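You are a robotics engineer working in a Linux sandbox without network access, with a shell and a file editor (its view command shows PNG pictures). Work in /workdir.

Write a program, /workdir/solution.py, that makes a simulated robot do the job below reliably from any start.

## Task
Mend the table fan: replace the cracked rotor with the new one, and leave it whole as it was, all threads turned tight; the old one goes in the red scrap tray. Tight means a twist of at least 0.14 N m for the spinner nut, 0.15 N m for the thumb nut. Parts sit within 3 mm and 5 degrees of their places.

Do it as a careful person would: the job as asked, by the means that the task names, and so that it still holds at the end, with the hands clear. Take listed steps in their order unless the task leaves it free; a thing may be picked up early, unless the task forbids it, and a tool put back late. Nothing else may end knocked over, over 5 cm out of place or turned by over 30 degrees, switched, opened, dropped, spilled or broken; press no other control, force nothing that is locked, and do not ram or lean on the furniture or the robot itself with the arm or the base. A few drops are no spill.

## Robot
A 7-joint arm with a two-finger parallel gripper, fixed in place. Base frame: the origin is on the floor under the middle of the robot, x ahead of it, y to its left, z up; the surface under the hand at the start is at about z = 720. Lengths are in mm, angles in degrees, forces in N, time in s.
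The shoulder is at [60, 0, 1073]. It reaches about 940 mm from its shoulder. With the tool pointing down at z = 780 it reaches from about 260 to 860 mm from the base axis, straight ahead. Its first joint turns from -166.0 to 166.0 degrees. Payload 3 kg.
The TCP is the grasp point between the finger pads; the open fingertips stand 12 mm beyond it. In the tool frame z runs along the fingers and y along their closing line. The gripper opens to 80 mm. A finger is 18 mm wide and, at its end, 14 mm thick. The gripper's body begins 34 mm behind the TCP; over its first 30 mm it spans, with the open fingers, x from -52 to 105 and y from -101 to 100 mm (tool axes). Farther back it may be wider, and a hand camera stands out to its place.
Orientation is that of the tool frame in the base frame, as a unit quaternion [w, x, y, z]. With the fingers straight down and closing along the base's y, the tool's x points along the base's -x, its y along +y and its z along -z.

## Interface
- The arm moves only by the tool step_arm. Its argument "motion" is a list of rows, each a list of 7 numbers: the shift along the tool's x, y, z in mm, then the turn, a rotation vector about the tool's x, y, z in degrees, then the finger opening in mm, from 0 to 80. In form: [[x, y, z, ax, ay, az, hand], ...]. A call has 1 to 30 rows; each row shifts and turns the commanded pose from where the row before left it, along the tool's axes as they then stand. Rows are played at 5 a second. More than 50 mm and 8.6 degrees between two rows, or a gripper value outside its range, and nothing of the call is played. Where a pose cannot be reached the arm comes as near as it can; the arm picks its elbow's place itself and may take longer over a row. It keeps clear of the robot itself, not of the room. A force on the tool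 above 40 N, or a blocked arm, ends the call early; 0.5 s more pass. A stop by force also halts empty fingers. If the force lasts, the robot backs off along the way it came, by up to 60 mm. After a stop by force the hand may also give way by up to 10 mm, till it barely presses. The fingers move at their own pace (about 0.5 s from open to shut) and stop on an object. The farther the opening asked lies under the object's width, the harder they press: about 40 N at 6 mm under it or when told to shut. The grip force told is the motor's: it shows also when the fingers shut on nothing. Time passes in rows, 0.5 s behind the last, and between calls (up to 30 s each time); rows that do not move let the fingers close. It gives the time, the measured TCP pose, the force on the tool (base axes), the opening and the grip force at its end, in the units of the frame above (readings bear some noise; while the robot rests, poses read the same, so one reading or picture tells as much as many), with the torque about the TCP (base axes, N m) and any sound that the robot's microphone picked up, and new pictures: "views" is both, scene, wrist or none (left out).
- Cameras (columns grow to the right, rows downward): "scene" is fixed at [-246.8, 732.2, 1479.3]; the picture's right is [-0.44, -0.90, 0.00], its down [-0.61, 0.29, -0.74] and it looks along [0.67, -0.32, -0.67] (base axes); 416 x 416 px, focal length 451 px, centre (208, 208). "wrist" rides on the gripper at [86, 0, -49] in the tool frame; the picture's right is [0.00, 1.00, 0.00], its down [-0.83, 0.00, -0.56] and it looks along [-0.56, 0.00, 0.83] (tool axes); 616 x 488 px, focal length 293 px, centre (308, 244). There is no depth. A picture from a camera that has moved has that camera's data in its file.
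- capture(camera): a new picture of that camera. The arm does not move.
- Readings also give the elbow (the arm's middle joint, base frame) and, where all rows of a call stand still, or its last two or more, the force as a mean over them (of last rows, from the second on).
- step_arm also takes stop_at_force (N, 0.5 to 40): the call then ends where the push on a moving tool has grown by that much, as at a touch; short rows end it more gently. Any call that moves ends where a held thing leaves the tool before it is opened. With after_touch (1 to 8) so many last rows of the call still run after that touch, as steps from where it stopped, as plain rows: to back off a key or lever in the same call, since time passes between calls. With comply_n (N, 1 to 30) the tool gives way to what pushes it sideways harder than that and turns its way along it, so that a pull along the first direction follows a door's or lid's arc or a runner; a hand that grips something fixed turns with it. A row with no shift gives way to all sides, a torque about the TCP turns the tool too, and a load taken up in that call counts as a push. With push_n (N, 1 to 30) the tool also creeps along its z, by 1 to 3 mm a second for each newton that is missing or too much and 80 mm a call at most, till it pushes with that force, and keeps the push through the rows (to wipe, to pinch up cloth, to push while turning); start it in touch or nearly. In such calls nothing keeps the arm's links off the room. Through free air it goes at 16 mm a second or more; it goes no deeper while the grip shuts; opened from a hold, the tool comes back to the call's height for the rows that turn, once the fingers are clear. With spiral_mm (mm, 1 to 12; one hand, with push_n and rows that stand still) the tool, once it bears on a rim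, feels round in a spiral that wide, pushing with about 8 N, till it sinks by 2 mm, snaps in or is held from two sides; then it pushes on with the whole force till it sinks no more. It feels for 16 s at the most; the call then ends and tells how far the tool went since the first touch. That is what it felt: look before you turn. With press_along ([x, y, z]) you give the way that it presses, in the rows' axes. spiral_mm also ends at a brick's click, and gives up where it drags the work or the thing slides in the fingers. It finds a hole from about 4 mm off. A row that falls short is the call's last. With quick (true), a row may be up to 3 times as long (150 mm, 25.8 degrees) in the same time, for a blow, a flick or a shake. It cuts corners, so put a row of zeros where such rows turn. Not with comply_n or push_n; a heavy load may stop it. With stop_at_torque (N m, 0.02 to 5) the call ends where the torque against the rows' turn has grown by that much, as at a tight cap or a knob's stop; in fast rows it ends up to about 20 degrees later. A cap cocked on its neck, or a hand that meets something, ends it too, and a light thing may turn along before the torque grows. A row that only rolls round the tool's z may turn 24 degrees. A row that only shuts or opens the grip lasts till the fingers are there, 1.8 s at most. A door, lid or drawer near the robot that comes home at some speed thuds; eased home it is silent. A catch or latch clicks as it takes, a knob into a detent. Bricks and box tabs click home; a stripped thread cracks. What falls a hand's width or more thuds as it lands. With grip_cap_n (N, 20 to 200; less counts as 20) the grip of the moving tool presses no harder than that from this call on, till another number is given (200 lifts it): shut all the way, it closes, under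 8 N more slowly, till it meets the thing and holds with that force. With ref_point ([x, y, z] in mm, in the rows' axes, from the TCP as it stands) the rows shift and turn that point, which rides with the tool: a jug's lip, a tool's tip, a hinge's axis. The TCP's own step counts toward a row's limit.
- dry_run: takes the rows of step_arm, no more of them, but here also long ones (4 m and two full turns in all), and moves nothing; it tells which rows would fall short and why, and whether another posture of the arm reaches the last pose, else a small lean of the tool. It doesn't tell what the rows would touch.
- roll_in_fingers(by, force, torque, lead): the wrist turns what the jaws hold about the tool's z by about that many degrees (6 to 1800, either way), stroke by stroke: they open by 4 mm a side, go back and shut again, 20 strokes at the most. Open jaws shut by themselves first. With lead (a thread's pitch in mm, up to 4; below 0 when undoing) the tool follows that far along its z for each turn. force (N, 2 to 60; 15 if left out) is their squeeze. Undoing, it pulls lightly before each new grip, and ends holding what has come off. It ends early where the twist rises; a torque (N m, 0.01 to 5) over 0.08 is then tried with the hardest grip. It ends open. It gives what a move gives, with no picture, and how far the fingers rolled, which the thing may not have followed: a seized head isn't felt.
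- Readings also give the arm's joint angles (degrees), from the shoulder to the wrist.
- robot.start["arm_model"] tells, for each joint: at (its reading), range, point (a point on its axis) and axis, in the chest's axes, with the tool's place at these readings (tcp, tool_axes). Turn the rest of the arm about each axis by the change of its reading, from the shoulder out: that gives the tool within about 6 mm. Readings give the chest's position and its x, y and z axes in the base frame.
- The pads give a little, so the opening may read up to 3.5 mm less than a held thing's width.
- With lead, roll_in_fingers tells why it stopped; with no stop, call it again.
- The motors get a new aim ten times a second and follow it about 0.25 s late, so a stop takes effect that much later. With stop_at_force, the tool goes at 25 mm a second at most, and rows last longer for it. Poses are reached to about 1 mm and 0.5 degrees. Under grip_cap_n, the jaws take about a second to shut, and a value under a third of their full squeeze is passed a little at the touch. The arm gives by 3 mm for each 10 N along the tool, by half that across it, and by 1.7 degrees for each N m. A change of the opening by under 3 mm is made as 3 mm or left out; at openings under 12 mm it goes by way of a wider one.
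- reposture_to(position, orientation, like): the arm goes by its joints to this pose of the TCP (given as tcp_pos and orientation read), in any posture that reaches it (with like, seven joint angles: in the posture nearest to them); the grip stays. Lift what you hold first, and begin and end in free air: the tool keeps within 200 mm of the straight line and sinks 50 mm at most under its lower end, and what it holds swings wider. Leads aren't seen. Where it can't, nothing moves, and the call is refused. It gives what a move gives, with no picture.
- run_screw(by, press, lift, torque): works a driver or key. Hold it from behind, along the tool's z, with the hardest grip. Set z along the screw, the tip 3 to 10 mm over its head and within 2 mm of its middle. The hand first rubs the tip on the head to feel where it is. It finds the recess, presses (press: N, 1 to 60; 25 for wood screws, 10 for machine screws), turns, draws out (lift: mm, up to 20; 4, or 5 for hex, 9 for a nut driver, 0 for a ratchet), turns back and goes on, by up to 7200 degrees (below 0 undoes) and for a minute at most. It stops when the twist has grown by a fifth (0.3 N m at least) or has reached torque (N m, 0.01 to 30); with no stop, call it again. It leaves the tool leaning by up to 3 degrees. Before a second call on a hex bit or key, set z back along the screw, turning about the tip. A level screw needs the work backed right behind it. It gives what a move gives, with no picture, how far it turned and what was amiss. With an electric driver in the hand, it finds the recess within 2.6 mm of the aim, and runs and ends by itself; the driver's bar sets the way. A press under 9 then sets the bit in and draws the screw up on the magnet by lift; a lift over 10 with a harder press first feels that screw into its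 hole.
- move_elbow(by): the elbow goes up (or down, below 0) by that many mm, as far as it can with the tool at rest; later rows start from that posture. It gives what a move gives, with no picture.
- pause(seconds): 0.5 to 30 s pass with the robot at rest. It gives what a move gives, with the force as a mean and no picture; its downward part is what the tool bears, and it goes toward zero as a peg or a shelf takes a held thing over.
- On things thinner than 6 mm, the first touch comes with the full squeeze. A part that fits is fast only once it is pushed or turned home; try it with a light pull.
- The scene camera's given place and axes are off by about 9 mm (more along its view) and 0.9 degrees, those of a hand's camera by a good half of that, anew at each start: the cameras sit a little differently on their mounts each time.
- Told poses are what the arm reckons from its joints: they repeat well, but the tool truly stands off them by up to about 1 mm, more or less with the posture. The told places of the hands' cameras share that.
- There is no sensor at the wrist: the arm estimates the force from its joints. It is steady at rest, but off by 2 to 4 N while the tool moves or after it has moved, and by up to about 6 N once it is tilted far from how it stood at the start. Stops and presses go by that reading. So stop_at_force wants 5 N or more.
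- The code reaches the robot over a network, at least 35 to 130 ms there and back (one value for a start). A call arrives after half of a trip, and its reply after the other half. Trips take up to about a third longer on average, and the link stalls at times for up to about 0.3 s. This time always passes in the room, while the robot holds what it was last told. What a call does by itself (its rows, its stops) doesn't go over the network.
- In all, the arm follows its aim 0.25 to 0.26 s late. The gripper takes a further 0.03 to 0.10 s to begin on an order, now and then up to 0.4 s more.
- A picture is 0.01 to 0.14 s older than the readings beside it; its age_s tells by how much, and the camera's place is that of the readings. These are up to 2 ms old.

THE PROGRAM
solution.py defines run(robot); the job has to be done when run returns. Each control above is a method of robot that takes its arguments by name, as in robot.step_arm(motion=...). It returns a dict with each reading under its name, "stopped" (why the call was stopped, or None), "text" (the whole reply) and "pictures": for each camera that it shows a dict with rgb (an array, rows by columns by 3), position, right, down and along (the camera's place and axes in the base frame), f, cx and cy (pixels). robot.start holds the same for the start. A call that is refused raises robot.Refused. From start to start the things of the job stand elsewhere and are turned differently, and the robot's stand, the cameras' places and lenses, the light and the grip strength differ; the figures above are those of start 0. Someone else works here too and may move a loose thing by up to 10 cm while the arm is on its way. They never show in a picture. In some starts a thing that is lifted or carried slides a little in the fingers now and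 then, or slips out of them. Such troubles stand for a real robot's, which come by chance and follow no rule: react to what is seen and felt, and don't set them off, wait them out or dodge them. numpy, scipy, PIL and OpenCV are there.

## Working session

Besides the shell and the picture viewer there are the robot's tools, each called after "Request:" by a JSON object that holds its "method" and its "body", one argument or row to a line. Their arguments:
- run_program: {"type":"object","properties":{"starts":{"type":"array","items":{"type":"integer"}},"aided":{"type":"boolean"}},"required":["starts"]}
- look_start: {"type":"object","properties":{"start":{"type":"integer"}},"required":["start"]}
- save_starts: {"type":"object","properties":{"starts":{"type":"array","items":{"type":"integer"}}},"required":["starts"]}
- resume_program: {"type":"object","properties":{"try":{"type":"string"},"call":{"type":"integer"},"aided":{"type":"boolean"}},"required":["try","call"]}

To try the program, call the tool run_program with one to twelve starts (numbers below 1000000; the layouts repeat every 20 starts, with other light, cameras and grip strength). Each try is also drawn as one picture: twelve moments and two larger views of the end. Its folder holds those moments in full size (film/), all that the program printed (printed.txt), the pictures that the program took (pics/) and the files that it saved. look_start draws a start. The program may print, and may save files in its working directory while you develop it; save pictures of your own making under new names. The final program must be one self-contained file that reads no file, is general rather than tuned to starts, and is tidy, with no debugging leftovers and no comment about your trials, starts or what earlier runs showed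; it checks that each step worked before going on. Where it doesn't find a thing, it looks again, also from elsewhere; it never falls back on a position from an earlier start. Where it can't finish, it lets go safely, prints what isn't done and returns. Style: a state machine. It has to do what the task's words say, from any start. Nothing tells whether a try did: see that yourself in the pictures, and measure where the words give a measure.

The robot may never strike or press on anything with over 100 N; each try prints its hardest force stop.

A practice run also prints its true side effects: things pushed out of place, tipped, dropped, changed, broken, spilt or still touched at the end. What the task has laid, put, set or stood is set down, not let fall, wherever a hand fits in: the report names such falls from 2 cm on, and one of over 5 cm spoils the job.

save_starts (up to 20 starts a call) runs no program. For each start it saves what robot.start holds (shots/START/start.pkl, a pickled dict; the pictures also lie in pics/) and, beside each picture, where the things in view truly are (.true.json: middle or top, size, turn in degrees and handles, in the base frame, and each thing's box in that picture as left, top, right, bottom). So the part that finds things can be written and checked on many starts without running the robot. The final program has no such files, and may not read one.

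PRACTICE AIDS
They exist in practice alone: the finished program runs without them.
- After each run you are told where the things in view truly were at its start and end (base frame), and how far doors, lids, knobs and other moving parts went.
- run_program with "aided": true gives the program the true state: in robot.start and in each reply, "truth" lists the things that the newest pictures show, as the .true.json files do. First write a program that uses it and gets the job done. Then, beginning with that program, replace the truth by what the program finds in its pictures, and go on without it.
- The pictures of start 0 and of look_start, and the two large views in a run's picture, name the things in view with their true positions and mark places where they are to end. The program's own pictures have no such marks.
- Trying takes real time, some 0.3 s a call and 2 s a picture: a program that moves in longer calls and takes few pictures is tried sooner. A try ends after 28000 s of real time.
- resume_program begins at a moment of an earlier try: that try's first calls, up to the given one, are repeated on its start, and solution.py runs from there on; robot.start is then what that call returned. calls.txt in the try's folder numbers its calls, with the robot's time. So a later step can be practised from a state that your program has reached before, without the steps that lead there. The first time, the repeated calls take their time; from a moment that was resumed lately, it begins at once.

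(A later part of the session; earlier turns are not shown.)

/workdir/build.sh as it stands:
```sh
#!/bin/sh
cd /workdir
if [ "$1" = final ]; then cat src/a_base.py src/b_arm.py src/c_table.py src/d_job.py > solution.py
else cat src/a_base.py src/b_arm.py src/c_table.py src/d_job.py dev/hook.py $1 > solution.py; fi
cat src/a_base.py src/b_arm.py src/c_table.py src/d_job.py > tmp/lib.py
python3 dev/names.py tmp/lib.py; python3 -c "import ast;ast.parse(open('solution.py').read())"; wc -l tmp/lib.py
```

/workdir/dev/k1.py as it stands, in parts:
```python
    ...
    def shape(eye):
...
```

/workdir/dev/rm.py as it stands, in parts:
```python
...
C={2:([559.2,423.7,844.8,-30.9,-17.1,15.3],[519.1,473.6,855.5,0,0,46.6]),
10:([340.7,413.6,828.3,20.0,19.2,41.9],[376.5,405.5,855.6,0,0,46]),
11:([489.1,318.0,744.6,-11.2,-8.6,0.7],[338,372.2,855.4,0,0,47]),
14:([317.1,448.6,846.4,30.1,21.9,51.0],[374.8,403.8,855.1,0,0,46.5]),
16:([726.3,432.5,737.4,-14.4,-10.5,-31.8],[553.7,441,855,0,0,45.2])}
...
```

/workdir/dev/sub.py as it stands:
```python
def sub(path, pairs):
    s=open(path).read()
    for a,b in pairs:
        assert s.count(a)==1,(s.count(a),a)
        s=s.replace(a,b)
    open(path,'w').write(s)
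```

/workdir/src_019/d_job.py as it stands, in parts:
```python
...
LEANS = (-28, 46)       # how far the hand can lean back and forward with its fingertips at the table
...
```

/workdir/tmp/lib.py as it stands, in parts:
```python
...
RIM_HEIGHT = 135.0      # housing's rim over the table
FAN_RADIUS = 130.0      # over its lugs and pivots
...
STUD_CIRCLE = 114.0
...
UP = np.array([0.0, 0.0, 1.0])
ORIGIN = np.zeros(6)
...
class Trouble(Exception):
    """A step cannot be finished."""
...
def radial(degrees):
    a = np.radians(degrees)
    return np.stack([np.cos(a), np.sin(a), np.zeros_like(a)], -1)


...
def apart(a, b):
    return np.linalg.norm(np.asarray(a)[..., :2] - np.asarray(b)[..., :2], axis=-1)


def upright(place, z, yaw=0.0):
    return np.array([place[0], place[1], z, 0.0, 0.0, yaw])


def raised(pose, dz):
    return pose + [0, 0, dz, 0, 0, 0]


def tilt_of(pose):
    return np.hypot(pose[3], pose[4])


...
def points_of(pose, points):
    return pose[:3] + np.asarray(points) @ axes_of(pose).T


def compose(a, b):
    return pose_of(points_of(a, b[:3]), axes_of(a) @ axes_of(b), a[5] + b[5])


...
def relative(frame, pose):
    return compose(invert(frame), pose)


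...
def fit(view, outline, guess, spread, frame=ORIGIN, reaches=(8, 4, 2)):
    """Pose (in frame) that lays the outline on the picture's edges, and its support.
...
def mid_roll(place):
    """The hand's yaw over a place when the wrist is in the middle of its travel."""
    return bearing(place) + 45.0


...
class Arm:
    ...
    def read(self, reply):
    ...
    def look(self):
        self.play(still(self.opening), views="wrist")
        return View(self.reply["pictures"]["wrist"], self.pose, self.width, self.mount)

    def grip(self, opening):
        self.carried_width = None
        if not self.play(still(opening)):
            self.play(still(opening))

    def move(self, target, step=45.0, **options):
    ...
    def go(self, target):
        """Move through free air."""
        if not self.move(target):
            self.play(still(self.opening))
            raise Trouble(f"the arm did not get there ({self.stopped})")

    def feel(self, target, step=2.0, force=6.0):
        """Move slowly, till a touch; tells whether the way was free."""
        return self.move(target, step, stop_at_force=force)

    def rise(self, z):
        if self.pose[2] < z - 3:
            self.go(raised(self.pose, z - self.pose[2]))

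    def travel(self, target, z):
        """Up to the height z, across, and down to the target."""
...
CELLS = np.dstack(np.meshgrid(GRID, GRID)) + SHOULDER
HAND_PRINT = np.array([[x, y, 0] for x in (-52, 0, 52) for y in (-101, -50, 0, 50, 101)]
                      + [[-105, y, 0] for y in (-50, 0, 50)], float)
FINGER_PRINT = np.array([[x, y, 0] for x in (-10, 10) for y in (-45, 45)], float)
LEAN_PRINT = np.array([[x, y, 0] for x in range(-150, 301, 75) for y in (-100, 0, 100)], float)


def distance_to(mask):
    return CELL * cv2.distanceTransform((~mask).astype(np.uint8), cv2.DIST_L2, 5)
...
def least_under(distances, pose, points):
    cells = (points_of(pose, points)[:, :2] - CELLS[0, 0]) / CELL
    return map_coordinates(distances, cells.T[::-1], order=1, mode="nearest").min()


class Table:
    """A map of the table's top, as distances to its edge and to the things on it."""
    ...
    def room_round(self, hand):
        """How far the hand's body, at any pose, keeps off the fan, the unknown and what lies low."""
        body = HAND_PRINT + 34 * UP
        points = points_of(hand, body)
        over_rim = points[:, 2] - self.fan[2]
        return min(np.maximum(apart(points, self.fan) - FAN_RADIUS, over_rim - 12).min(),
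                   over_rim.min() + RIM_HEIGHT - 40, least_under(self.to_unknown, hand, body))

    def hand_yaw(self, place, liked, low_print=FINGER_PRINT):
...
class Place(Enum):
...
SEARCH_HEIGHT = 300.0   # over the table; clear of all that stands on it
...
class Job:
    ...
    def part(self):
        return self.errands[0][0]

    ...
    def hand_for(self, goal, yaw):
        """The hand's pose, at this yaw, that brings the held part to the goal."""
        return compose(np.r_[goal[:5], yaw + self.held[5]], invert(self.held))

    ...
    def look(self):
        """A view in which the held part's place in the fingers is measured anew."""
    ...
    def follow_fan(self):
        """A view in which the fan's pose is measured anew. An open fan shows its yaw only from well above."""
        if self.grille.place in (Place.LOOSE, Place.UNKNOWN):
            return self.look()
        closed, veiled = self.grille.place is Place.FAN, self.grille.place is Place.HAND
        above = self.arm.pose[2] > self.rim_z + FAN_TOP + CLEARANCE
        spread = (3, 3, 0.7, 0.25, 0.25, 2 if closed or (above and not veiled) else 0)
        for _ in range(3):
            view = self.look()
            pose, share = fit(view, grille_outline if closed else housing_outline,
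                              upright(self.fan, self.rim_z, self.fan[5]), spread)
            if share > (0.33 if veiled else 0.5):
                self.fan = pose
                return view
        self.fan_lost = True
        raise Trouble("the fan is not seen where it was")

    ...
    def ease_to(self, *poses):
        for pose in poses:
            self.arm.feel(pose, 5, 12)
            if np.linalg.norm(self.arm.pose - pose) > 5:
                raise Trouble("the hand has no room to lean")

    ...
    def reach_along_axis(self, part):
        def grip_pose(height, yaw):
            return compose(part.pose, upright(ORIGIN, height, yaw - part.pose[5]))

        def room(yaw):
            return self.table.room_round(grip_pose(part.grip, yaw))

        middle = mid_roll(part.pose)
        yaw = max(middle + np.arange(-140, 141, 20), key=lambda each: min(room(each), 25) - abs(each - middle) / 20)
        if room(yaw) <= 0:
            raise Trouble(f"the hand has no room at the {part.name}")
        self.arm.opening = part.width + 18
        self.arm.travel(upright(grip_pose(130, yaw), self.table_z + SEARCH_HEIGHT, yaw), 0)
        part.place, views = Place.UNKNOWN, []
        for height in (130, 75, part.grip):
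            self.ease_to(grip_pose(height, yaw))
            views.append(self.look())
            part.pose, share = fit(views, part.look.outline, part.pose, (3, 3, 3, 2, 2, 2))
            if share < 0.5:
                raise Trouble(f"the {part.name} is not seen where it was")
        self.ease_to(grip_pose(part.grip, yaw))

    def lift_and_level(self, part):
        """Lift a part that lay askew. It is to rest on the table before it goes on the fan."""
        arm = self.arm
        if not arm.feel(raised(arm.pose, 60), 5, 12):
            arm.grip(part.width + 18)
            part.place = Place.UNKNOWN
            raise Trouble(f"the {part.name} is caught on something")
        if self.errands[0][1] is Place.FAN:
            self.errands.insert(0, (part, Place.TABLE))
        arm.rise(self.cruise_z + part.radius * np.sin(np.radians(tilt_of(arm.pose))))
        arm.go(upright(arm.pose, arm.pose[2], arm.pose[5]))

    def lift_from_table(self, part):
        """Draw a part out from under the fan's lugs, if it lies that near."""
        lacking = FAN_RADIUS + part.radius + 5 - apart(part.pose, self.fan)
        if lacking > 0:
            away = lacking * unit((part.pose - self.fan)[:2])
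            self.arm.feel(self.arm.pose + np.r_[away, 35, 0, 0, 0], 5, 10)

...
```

View /workdir/tmp/m.png

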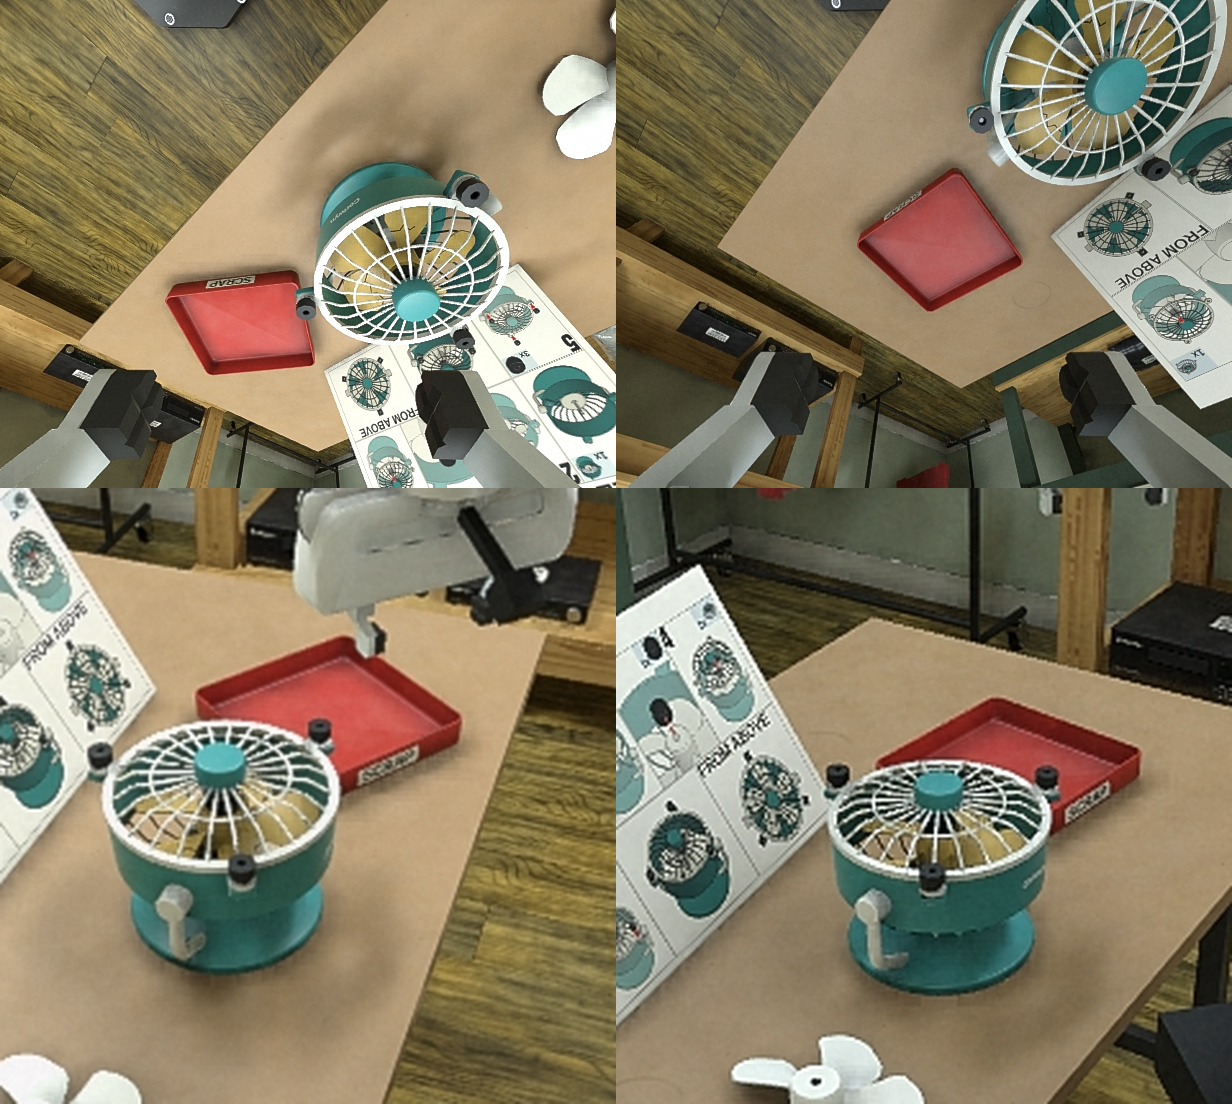

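```bash
cd /workdir; cat > dev/ed20.py <<'E'
import sys; sys.path.insert(0,'dev')
from sub import sub
sub('src/c_table.py',[
('''LEAN_PRINT = np.array([[x, y, 0] for x in range(-150, 301, 75) for y in (-100, 0, 100)], float)
''','''LEAN_PRINT = np.array([[x, y, 0] for x in range(-150, 301, 75) for y in (-100, 0, 100)], float)
FAN_SKIN = np.concatenate([(104 if z > -25 else 119) * radial(np.arange(72) * 5.0) + UP * z for z in range(0, -136, -15)]
                          + [r * radial(np.arange(3) * 120.0) + UP * z for r, z in ((0, 2), (114, 12), (126, 0))])
'''),
('''        body = HAND_PRINT + 34 * UP
        points = points_of(hand, body)
        over_rim = points[:, 2] - self.fan[2]
        return min(np.maximum(apart(points, self.fan) - FAN_RADIUS, over_rim - 12).min(),
                   over_rim.min() + RIM_HEIGHT - 40, least_under(self.to_unknown, hand, body))
''','''        body, skin = HAND_PRINT + 34 * UP, points_of(relative(hand, self.fan), FAN_SKIN)
        to_fan = np.c_[body.min(0) - skin, (skin - body.max(0))[:, :2]].max(1).min()
        over_table = points_of(hand, body)[:, 2].min() - self.fan[2] + RIM_HEIGHT
        return min(to_fan, over_table - 40, least_under(self.to_unknown, hand, body))
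'''),
])
sub('src/d_job.py',[
('''        def grip_pose(height, yaw):
            return compose(part.pose, upright(ORIGIN, height, yaw - part.pose[5]))

        def room(yaw):
            return self.table.room_round(grip_pose(part.grip, yaw))

        middle = mid_roll(part.pose)
        yaw = max(middle + np.arange(-140, 141, 20), key=lambda each: min(room(each), 25) - abs(each - middle) / 20)
        if room(yaw) <= 0:
            raise Trouble(f"the hand has no room at the {part.name}")
        self.arm.opening = part.width + 18
        self.arm.travel(upright(grip_pose(130, yaw), self.table_z + SEARCH_HEIGHT, yaw), 0)
        part.place, views = Place.UNKNOWN, []
        for height in (130, 75, part.grip):
            self.ease_to(grip_pose(height, yaw))
            views.append(self.look())
            part.pose, share = fit(views, part.look.outline, part.pose, (3, 3, 3, 2, 2, 2))
            if share < 0.5:
                raise Trouble(f"the {part.name} is not seen where it was")
        self.ease_to(grip_pose(part.grip, yaw))
''','''        """Come to a part that lies askew, leaning back from its axis where the fan is in the way."""
        def grip_pose(yaw, lean, behind=0):
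            on_axis = compose(part.pose, upright(ORIGIN, part.grip, yaw - part.pose[5]))
            return compose(compose(on_axis, np.array([0, 0, 0, 0, lean, 0])), raised(ORIGIN, behind))

        def room(yaw, lean):
            return self.table.room_round(grip_pose(yaw, lean))

        middle = mid_roll(part.pose)
        ways = [(yaw, lean) for yaw in middle + np.arange(-140, 141, 10) for lean in (0, -15, -25)]
        ways = [way for way in ways if room(*way) > 0]
        if not ways:
            raise Trouble(f"the hand has no room at the {part.name}")
        yaw, lean = max(ways, key=lambda way: min(room(*way), 15) - abs(way[0] - middle) / 30 + way[1] / 3)
        self.arm.opening = part.width + 18
        self.arm.travel(upright(grip_pose(yaw, lean, 90), self.table_z + SEARCH_HEIGHT, yaw), 0)
        part.place, views = Place.UNKNOWN, []
        for behind in (90, 35, 0):
            self.ease_to(grip_pose(yaw, lean, behind))
            views.append(self.look())
            part.pose, share = fit(views, part.look.outline, part.pose, (3, 3, 3, 2, 2, 2))
            if share < 0.5:
                raise Trouble(f"the {part.name} is not seen where it was")
        self.ease_to(grip_pose(yaw, lean))
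'''),
('''        """Lift a part that lay askew. It is to rest on the table before it goes on the fan."""
        arm = self.arm
        if not arm.feel(raised(arm.pose, 60), 5, 12):
            arm.grip(part.width + 18)
            part.place = Place.UNKNOWN
            raise Trouble(f"the {part.name} is caught on something")
        if self.errands[0][1] is Place.FAN:
            self.errands.insert(0, (part, Place.TABLE))
        arm.rise(self.cruise_z + part.radius * np.sin(np.radians(tilt_of(arm.pose))))
        arm.go(upright(arm.pose, arm.pose[2], arm.pose[5]))
''','''        """Lift a part that lay askew. If it is to go on the fan, or sits askew, it is first set on the table."""
        arm, goal = self.arm, self.errands[0][1]
        low = part.pose[2] < self.table_z + 50
        arm.move(raised(arm.pose, 3))       # ends any push that came with the grip
        if not arm.feel(raised(arm.pose, 15 if low else 60), 5, 12):
            arm.grip(part.width + 18)
            part.place = Place.UNKNOWN
            raise Trouble(f"the {part.name} is caught on something")
        if goal is Place.FAN or (goal is Place.TRAY and tilt_of(self.held) > 8):
            self.errands.insert(0, (part, Place.TABLE))
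        if low:
            self.lift_from_table(part)
        arm.rise(self.cruise_z + part.radius * np.sin(np.radians(tilt_of(part.pose))))
        lifted = compose(arm.pose, self.held)
        arm.go(self.hand_for(upright(lifted, lifted[2]), arm.pose[5]))
'''),
('''            if share > (0.33 if veiled else 0.5):''','''            if share > (0.33 if veiled else 0.45):'''),
])
E
python3 dev/ed20.py; ./build.sh dev/drop4.py; cat > dev/rm2.py <<'E'
import sys; sys.path.insert(0,'tmp')
from lib import *
exec(open('dev/rm.py').read().split('ring=')[0].split('from lib import *')[1])
T=Table.__new__(Table); T.to_unknown=np.full(CELLS.shape[:2],99.)
for s,(p,f) in C.items():
    p=np.array(p);T.fan=np.array(f); middle=mid_roll(p)
    def grip_pose(yaw, lean, behind=0):
        on_axis = compose(p, upright(ORIGIN, 38, yaw - p[5]))
        return compose(compose(on_axis, np.array([0, 0, 0, 0, lean, 0])), raised(ORIGIN, behind))
    room=lambda y,l:T.room_round(grip_pose(y,l))
    ways = [(yaw, lean) for yaw in middle + np.arange(-140, 141, 10) for lean in (0, -15, -25)]
    ways = [w for w in ways if room(*w)>0]
    if not ways: print(s,'none'); continue
    yaw, lean = max(ways, key=lambda way: min(room(*way), 15) - abs(way[0] - middle) / 30 + way[1] / 3)
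    print(s,len(ways),round(yaw-middle),lean,round(room(yaw,lean),1),grip_pose(yaw,lean),[round(T.room_round(grip_pose(yaw,lean,b))) for b in (90,60,35,15)])
E
python3 dev/rm2.py
```

```text
longest line 121
1720 tmp/lib.py
2 38 0 0 15.5 [549. 443. 876. -31. -17.  85.] [57, 30, 16, 16]
10 12 -130 -15 16.8 [353. 401. 862.  13.   6. -30.] [90, 60, 44, 30]
11 none
14 19 140 0 15.0 [331. 430. 877.  30.  22. 245.] [38, 21, 16, 16]
16 2 100 -25 4.2 [719. 442. 774. -13.  15. 175.] [51, 30, 23, 9]
```

```bash
cd /workdir; python3 - <<'E'
import sys; sys.path.insert(0,'tmp')
from lib import *
exec(open('dev/rm.py').read().split('ring=')[0].split('from lib import *')[1])
p,f=map(np.array,C[11]); middle=mid_roll(p)
for lean in (-20,-25,-30):
  for yaw in middle+np.arange(50,111,10):
    hand=compose(compose(compose(p, upright(ORIGIN, 38, yaw - p[5])), np.array([0, 0, 0, 0, lean, 0])),ORIGIN)
    body, skin = HAND_PRINT + 34 * UP, points_of(relative(hand, f), FAN_SKIN)
    d=np.c_[body.min(0) - skin, (skin - body.max(0))[:, :2]].max(1)
    print(lean, round(yaw-middle), round(d.min(),1), FAN_SKIN[d.argmin()], round(points_of(hand, body)[:, 2].min()-720))
E
```

```text
-20 50 -18.8 [  -9. -104.  -15.] 84
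-20 60 -7.5 [   9. -104.  -15.] 81
-20 70 -5.9 [ 68. -97. -30.] 77
-20 80 -7.1 [ 76. -91. -30.] 73
-20 90 -9.4 [ 84. -84. -30.] 68
-20 100 -14.8 [ 91. -76. -30.] 64
-20 110 -22.1 [103. -60. -30.] 58
-25 50 -14.2 [  -9. -104.  -15.] 74
-25 60 -3.2 [   9. -104.  -15.] 71
-25 70 -1.9 [ 68. -97. -30.] 68
-25 80 -3.5 [ 76. -91. -30.] 64
-25 90 -5.7 [ 84. -84. -30.] 59
-25 100 -10.7 [ 91. -76. -30.] 54
-25 110 -17.5 [ 97. -68. -30.] 49
-30 50 -9.9 [  -9. -104.  -15.] 65
-30 60 0.7 [   9. -104.  -15.] 62
-30 70 2.3 [  60. -103.  -30.] 58
-30 80 0.9 [ 76. -91. -30.] 54
-30 90 -2.3 [ 84. -84. -30.] 50
-30 100 -6.9 [ 91. -76. -30.] 45
-30 110 -14.3 [ 97. -68. -30.] 40
```

```bash
cd /workdir; python3 - <<'E'
import sys; sys.path.insert(0,'dev')
from sub import sub
sub('src/d_job.py',[("for lean in (0, -15, -25)]","for lean in (0, -15, LEANS[0])]")])
sub('src/c_table.py',[('''FAN_SKIN = np.concatenate([(104 if z > -25 else 119) * radial(np.arange(72) * 5.0) + UP * z for z in range(0, -136, -15)]
                          + [r * radial(np.arange(3) * 120.0) + UP * z for r, z in ((0, 2), (114, 12), (126, 0))])
''','''FAN_SKIN = np.concatenate(      # the housing, the reach of its pivots, then the shaft, studs and lugs
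    [(104 if z > -25 else 119) * radial(np.arange(72) * 5.0) + UP * z for z in range(0, -136, -15)]
    + [r * radial(np.arange(3) * 120.0) + UP * z for r, z in ((0, 2), (STUD_CIRCLE, 12), (126, 0))])
''')])
E
./build.sh dev/drop4.py; sed -i 's/(0, -15, -25)/(0, -15, -28)/' dev/rm2.py; python3 dev/rm2.py
```

```text
longest line 120
1721 tmp/lib.py
2 37 0 0 15.5 [549. 443. 876. -31. -17.  85.] [57, 30, 16, 16]
10 12 -130 -15 16.8 [353. 401. 862.  13.   6. -30.] [90, 60, 44, 30]
11 1 70 -28 0.6 [483. 325. 781.   2.  16. 150.] [66, 36, 12, 7]
14 19 140 0 15.0 [331. 430. 877.  30.  22. 245.] [38, 21, 16, 16]
16 2 100 -28 3.7 [719. 442. 774. -13.  18. 175.] [55, 34, 26, 12]
```

Request:
{"method": "run_program", "body": {
  "starts": [2,10,11,14,16,6],
  "aided": true
}}

```text
start 2: the program ran to its end; ended at 975 s after 479 calls; force stops 0; side effects: none; picture: runs/020_start2/film.png
truly, at the start (base frame, mm): new rotor middle [247.0, 701.0, 739.0], turned -89.0 degrees; front grille middle [528.0, 485.0, 875.0], turned -45.0 degrees; spinner nut middle [520.0, 477.0, 856.0], turned -45.0 degrees; thumb nut middle [600.0, 558.0, 867.0], turned -45.0 degrees; thumb nut middle [410.0, 507.0, 867.0], turned -45.0 degrees; thumb nut middle [549.0, 367.0, 867.0], turned -45.0 degrees; cracked rotor middle [524.0, 479.0, 827.0], turned -45.0 degrees; fan scrap top [725.0, 246.0, 724.0], turned -53.0 degrees
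truly, at the end (base frame, mm): new rotor middle [525.0, 478.0, 827.0], turned -44.0 degrees; front grille middle [528.0, 485.0, 875.0], turned -44.0 degrees; spinner nut middle [520.0, 477.0, 856.0], turned -177.0 degrees; thumb nut middle [394.0, 681.0, 728.0], turned -121.0 degrees; thumb nut middle [275.0, 545.0, 728.0], turned -130.0 degrees; cracked rotor middle [725.0, 239.0, 743.0], turned -138.0 degrees; fan scrap top [726.0, 247.0, 724.0], turned -53.0 degrees; teal table fan middle [528.0, 485.0, 794.0], turned -44.0 degrees; leaflet middle [751.0, 685.0, 853.0], turned -46.0 degrees; red scrap tray middle [726.0, 247.0, 737.0], turned -53.0 degrees
INJECT cracked rotor TRAY #255 z954 off fan 69 [([565.0, 433.0, 860.0], 'tilt', 34, 'fan', 62, 'tray', 247)]
Setback: injected.
   found ASKEW [565.5 422.1 844.1 -31.2 -14.3   9.0]
INJECT new rotor FAN #304 z953 off fan 358 [([247.0, 701.0, 739.0], 'tilt', 0, 'fan', 354, 'tray', 661)]
Setback: injected.
   found TABLE [243.9 701.8 720.7   0.0   0.0  65.2]
A spinner nut is in its seat, turned tight with 0.31 N m.
INJECT grille FAN #410 z952 off fan 292 [([723.0, 244.0, 767.0], 'tilt', 6, 'fan', 308, 'tray', 2)]
Setback: injected.
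   found ASKEW [715.1 233.6 749.1  -5.1   2.9  45.8]

start 10: the program ran to its end; ended at 918 s after 459 calls; force stops 0; side effects: none; picture: runs/020_start10/film.png
truly, at the start (base frame, mm): new rotor middle [142.0, 575.0, 739.0], turned 137.0 degrees; front grille middle [386.0, 415.0, 875.0], turned -45.0 degrees; spinner nut middle [378.0, 407.0, 856.0], turned -45.0 degrees; thumb nut middle [459.0, 487.0, 867.0], turned -45.0 degrees; thumb nut middle [268.0, 436.0, 867.0], turned -45.0 degrees; thumb nut middle [408.0, 296.0, 867.0], turned -45.0 degrees; cracked rotor middle [383.0, 408.0, 827.0], turned -45.0 degrees; fan scrap top [658.0, 204.0, 724.0], turned -47.0 degrees; teal table fan middle [387.0, 415.0, 794.0], turned -45.0 degrees
truly, at the end (base frame, mm): new rotor middle [380.0, 402.0, 827.0], turned -130.0 degrees; front grille middle [386.0, 414.0, 875.0], turned -45.0 degrees; spinner nut middle [379.0, 406.0, 856.0], turned 164.0 degrees; thumb nut middle [286.0, 651.0, 728.0], turned 43.0 degrees; thumb nut middle [466.0, 141.0, 728.0], turned -105.0 degrees; cracked rotor middle [660.0, 200.0, 743.0], turned -124.0 degrees; fan scrap top [658.0, 204.0, 724.0], turned -47.0 degrees; teal table fan middle [387.0, 414.0, 794.0], turned -44.0 degrees; leaflet middle [558.0, 714.0, 853.0], turned -46.0 degrees; red scrap tray middle [658.0, 204.0, 737.0], turned -47.0 degrees
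INJECT grille TABLE #188 z951 off fan 474 [([-10.0, 676.0, 740.0], 'tilt', 0, 'fan', 472, 'tray', 817)]
Setback: injected.
   found TABLE [-18.1 667.7 720.1   0.0   0.0  45.4]
INJECT cracked rotor TRAY #261 z952 off fan 34 [([415.0, 384.0, 873.0], 'tilt', 1, 'fan', 42, 'tray', 302)]
Setback: injected.
   found ASKEW [409.7 383.1 854.0   0.6   0.5  31.9]
Setback: the new rotor is not seen where it was.
   found TABLE [162.8 509.4 720.1   0.0   0.0   3.1]
INJECT new rotor FAN #331 z949 off fan 1 [([380.0, 402.0, 827.0], 'tilt', 0, 'fan', 4, 'tray', 341)]
Setback: injected.
   found FAN [378.0 405.6 808.7   0.3   0.1  24.6]
A spinner nut is in its seat, turned tight with 0.39 N m.
INJECT grille FAN #415 z874 off fan 476 [([-11.0, 677.0, 740.0], 'tilt', 0, 'fan', 474, 'tray', 819)]
Setback: injected.
   found TABLE [-19.4 668.3 720.1   0.0   0.0  45.4]

start 11: the program ran to its end; ended at 635 s after 296 calls; force stops 0; side effects: fan rotor old was dropped, not set down; picture: runs/020_start11/film.png
truly, at the start (base frame, mm): new rotor middle [121.0, 519.0, 739.0], turned 172.0 degrees; front grille middle [351.0, 379.0, 875.0], turned -45.0 degrees; spinner nut middle [343.0, 371.0, 856.0], turned -45.0 degrees; thumb nut middle [424.0, 452.0, 867.0], turned -45.0 degrees; thumb nut middle [233.0, 401.0, 867.0], turned -45.0 degrees; thumb nut middle [372.0, 261.0, 867.0], turned -45.0 degrees; cracked rotor middle [347.0, 373.0, 827.0], turned -45.0 degrees; fan scrap top [620.0, 232.0, 724.0], turned -53.0 degrees; teal table fan middle [351.0, 380.0, 794.0], turned -45.0 degrees
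truly, at the end (base frame, mm): new rotor middle [121.0, 519.0, 739.0], turned 172.0 degrees; front grille middle [-72.0, 649.0, 740.0], turned -40.0 degrees; spinner nut middle [540.0, 0.0, 729.0], turned 91.0 degrees; thumb nut middle [506.0, 75.0, 728.0], turned -139.0 degrees; thumb nut middle [105.0, 680.0, 728.0], turned -133.0 degrees; thumb nut middle [429.0, 105.0, 728.0], turned -108.0 degrees; cracked rotor middle [468.0, 296.0, 764.0], turned -112.0 degrees; fan scrap top [620.0, 232.0, 724.0], turned -53.0 degrees; teal table fan middle [351.0, 382.0, 794.0], turned -43.0 degrees; red scrap tray middle [620.0, 232.0, 737.0], turned -53.0 degrees; leaflet middle [494.0, 636.0, 853.0], turned -38.0 degrees
INJECT grille TABLE #185 z953 off fan 41 [([298.0, 409.0, 871.0], 'tilt', 10, 'fan', 56, 'tray', 367)]
Setback: injected.
   found ASKEW [293.4 398.2 851.3  -5.1  -9.0  50.2]
INJECT cracked rotor TRAY #282 z952 off fan 188 [([468.0, 296.0, 764.0], 'tilt', 15, 'fan', 148, 'tray', 164)]
Setback: injected.
   found ASKEW [466.0 293.7 745.5 -14.4  -4.7 -28.2]
Setback: the hand has no room at the cracked rotor.
Setback: the hand has no room at the cracked rotor.
Setback: the hand has no room at the cracked rotor.
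GAVE UP

start 14: the program ran to its end; ended at 1011 s after 502 calls; force stops 0; side effects: none; picture: runs/020_start14/film.png
truly, at the start (base frame, mm): new rotor middle [106.0, 613.0, 739.0], turned 74.0 degrees; front grille middle [386.0, 415.0, 875.0], turned -45.0 degrees; spinner nut middle [378.0, 407.0, 856.0], turned -45.0 degrees; thumb nut middle [459.0, 487.0, 867.0], turned -45.0 degrees; thumb nut middle [268.0, 436.0, 867.0], turned -45.0 degrees; thumb nut middle [408.0, 296.0, 867.0], turned -45.0 degrees; cracked rotor middle [383.0, 408.0, 827.0], turned -45.0 degrees; fan scrap top [582.0, 165.0, 724.0], turned -34.0 degrees; red scrap tray middle [582.0, 165.0, 737.0], turned -34.0 degrees; teal table fan middle [387.0, 415.0, 794.0], turned -45.0 degrees
truly, at the end (base frame, mm): new rotor middle [377.0, 400.0, 827.0], turned -157.0 degrees; front grille middle [385.0, 413.0, 875.0], turned -44.0 degrees; spinner nut middle [378.0, 405.0, 856.0], turned 178.0 degrees; thumb nut middle [265.0, 650.0, 728.0], turned -78.0 degrees; thumb nut middle [136.0, 459.0, 728.0], turned -110.0 degrees; thumb nut middle [686.0, -5.0, 728.0], turned -94.0 degrees; cracked rotor middle [584.0, 162.0, 743.0], turned -126.0 degrees; teal table fan middle [386.0, 413.0, 794.0], turned -44.0 degrees; leaflet middle [519.0, 715.0, 853.0], turned -59.0 degrees; red scrap tray middle [582.0, 165.0, 737.0], turned -34.0 degrees
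INJECT new rotor FAN #278 z953 off fan 84 [([324.0, 433.0, 860.0], 'tilt', 37, 'fan', 61, 'tray', 372)]
Setback: injected.
   found ASKEW [319.6 441.1 844.0  26.5  24.8  62.4]
Setback: the part has slipped out of the fingers.
   found ASKEW [336.5 420.9 840.8  15.6  29.4  83.1]
A spinner nut is in its seat, turned tight with 0.26 N m.
INJECT grille FAN #469 z953 off fan 279 [([663.0, 405.0, 740.0], 'tilt', 0, 'fan', 286, 'tray', 254)]
Setback: injected.
   found TABLE [655.1 396.5 720.5   0.0   0.0  43.7]

start 16: the program ran to its end; ended at 949 s after 485 calls; force stops 0; side effects: none; picture: runs/020_start16/film.png
truly, at the start (base frame, mm): new rotor middle [338.0, 604.0, 739.0], turned 31.0 degrees; front grille middle [563.0, 450.0, 875.0], turned -45.0 degrees; spinner nut middle [555.0, 442.0, 856.0], turned -45.0 degrees; thumb nut middle [636.0, 523.0, 867.0], turned -45.0 degrees; thumb nut middle [445.0, 471.0, 867.0], turned -45.0 degrees; thumb nut middle [585.0, 332.0, 867.0], turned -45.0 degrees; cracked rotor middle [559.0, 443.0, 827.0], turned -45.0 degrees; fan scrap top [828.0, 319.0, 724.0], turned -38.0 degrees; teal table fan middle [564.0, 450.0, 794.0], turned -45.0 degrees
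truly, at the end (base frame, mm): new rotor middle [551.0, 444.0, 827.0], turned 75.0 degrees; front grille middle [563.0, 450.0, 875.0], turned -44.0 degrees; spinner nut middle [554.0, 441.0, 856.0], turned 160.0 degrees; thumb nut middle [785.0, 115.0, 728.0], turned -93.0 degrees; thumb nut middle [640.0, 175.0, 728.0], turned -125.0 degrees; thumb nut middle [720.0, 165.0, 728.0], turned -155.0 degrees; cracked rotor middle [819.0, 309.0, 743.0], turned -126.0 degrees; teal table fan middle [563.0, 450.0, 794.0], turned -44.0 degrees; leaflet middle [694.0, 717.0, 853.0], turned -47.0 degrees; red scrap tray middle [829.0, 319.0, 737.0], turned -38.0 degrees
INJECT grille TABLE #192 z953 off fan 250 [([330.0, 570.0, 756.0], 'tilt', 9, 'fan', 259, 'tray', 558)]
Setback: injected.
   found ASKEW [323.5 564.1 736.0   8.1  -2.7  51.5]
INJECT cracked rotor TRAY #290 z952 off fan 161 [([756.0, 317.0, 758.0], 'tilt', 17, 'fan', 236, 'tray', 72)]
Setback: injected.
   found ASKEW [747.0 321.0 741.6   9.7  13.1   2.4]
INJECT new rotor FAN #339 z836 off fan 274 [([333.0, 607.0, 739.0], 'tilt', 0, 'fan', 277, 'tray', 573)]
Setback: injected.
   found TABLE [333.5 602.7 720.5   0.0   0.0  43.9]
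A spinner nut is in its seat, turned tight with 0.42 N m.
INJECT grille FAN #451 z953 off fan 458 [([177.0, 702.0, 740.0], 'tilt', 0, 'fan', 459, 'tray', 756)]
Setback: injected.
   found TABLE [169.4 692.7 720.5   0.0   0.0  51.3]

start 6: the program ran to its end; ended at 828 s after 329 calls; force stops 0; side effects: fan rotor old was dropped, not set down; picture: runs/020_start6/film.png
truly, at the start (base frame, mm): new rotor middle [377.0, 619.0, 739.0], turned 19.0 degrees; front grille middle [493.0, 379.0, 875.0], turned -45.0 degrees; spinner nut middle [484.0, 371.0, 856.0], turned -45.0 degrees; thumb nut middle [565.0, 452.0, 867.0], turned -45.0 degrees; thumb nut middle [374.0, 401.0, 867.0], turned -45.0 degrees; thumb nut middle [514.0, 261.0, 867.0], turned -45.0 degrees; cracked rotor middle [489.0, 373.0, 827.0], turned -45.0 degrees; fan scrap top [727.0, 155.0, 724.0], turned -75.0 degrees; teal table fan middle [493.0, 380.0, 794.0], turned -45.0 degrees
truly, at the end (base frame, mm): new rotor middle [379.0, 617.0, 739.0], turned 27.0 degrees; front grille middle [158.0, 564.0, 740.0], turned -37.0 degrees; spinner nut middle [720.0, -35.0, 729.0], turned 126.0 degrees; thumb nut middle [251.0, 716.0, 728.0], turned -158.0 degrees; thumb nut middle [242.0, 420.0, 731.0], turned 76.0 degrees; thumb nut middle [545.0, 130.0, 728.0], turned -136.0 degrees; cracked rotor middle [725.0, 308.0, 744.0], turned -118.0 degrees; fan scrap top [728.0, 151.0, 724.0], turned -76.0 degrees; red scrap tray middle [728.0, 151.0, 737.0], turned -76.0 degrees; teal table fan middle [491.0, 380.0, 794.0], turned -44.0 degrees
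INJECT grille TABLE #183 z953 off fan 253 [([247.0, 486.0, 742.0], 'tilt', 1, 'fan', 262, 'tray', 583)]
Setback: injected.
   found ASKEW [238.9 475.9 723.6  -1.5   0.0  52.8]
INJECT cracked rotor TRAY #280 z952 off fan 98 [([725.0, 308.0, 744.0], 'tilt', 160, 'fan', 251, 'tray', 154)]
Setback: injected.
Setback: the cracked rotor is not in sight.
Setback: the cracked rotor is not in sight.
Setback: the cracked rotor is not in sight.
GAVE UP
```

```bash
cd /workdir; ./build.sh final; rm -rf src_021; cp -r src src_021; cp solution.py tmp/solution_021.py; grep -n "truth\|open(\|pickle\|import " solution.py; python3 -m pyflakes solution.py 2>/dev/null; df -h /workdir | tail -1
```

```text
longest line 120
1721 tmp/lib.py
9:from contextlib import suppress
10:from dataclasses import dataclass
11:from enum import Enum, auto
12:from typing import Callable, Optional
14:import cv2
15:import numpy as np
16:from scipy.ndimage import map_coordinates
17:from scipy.optimize import least_squares
18:from scipy.spatial.transform import Rotation
/dev/vda        252G  2.6G   79G   4% /
```

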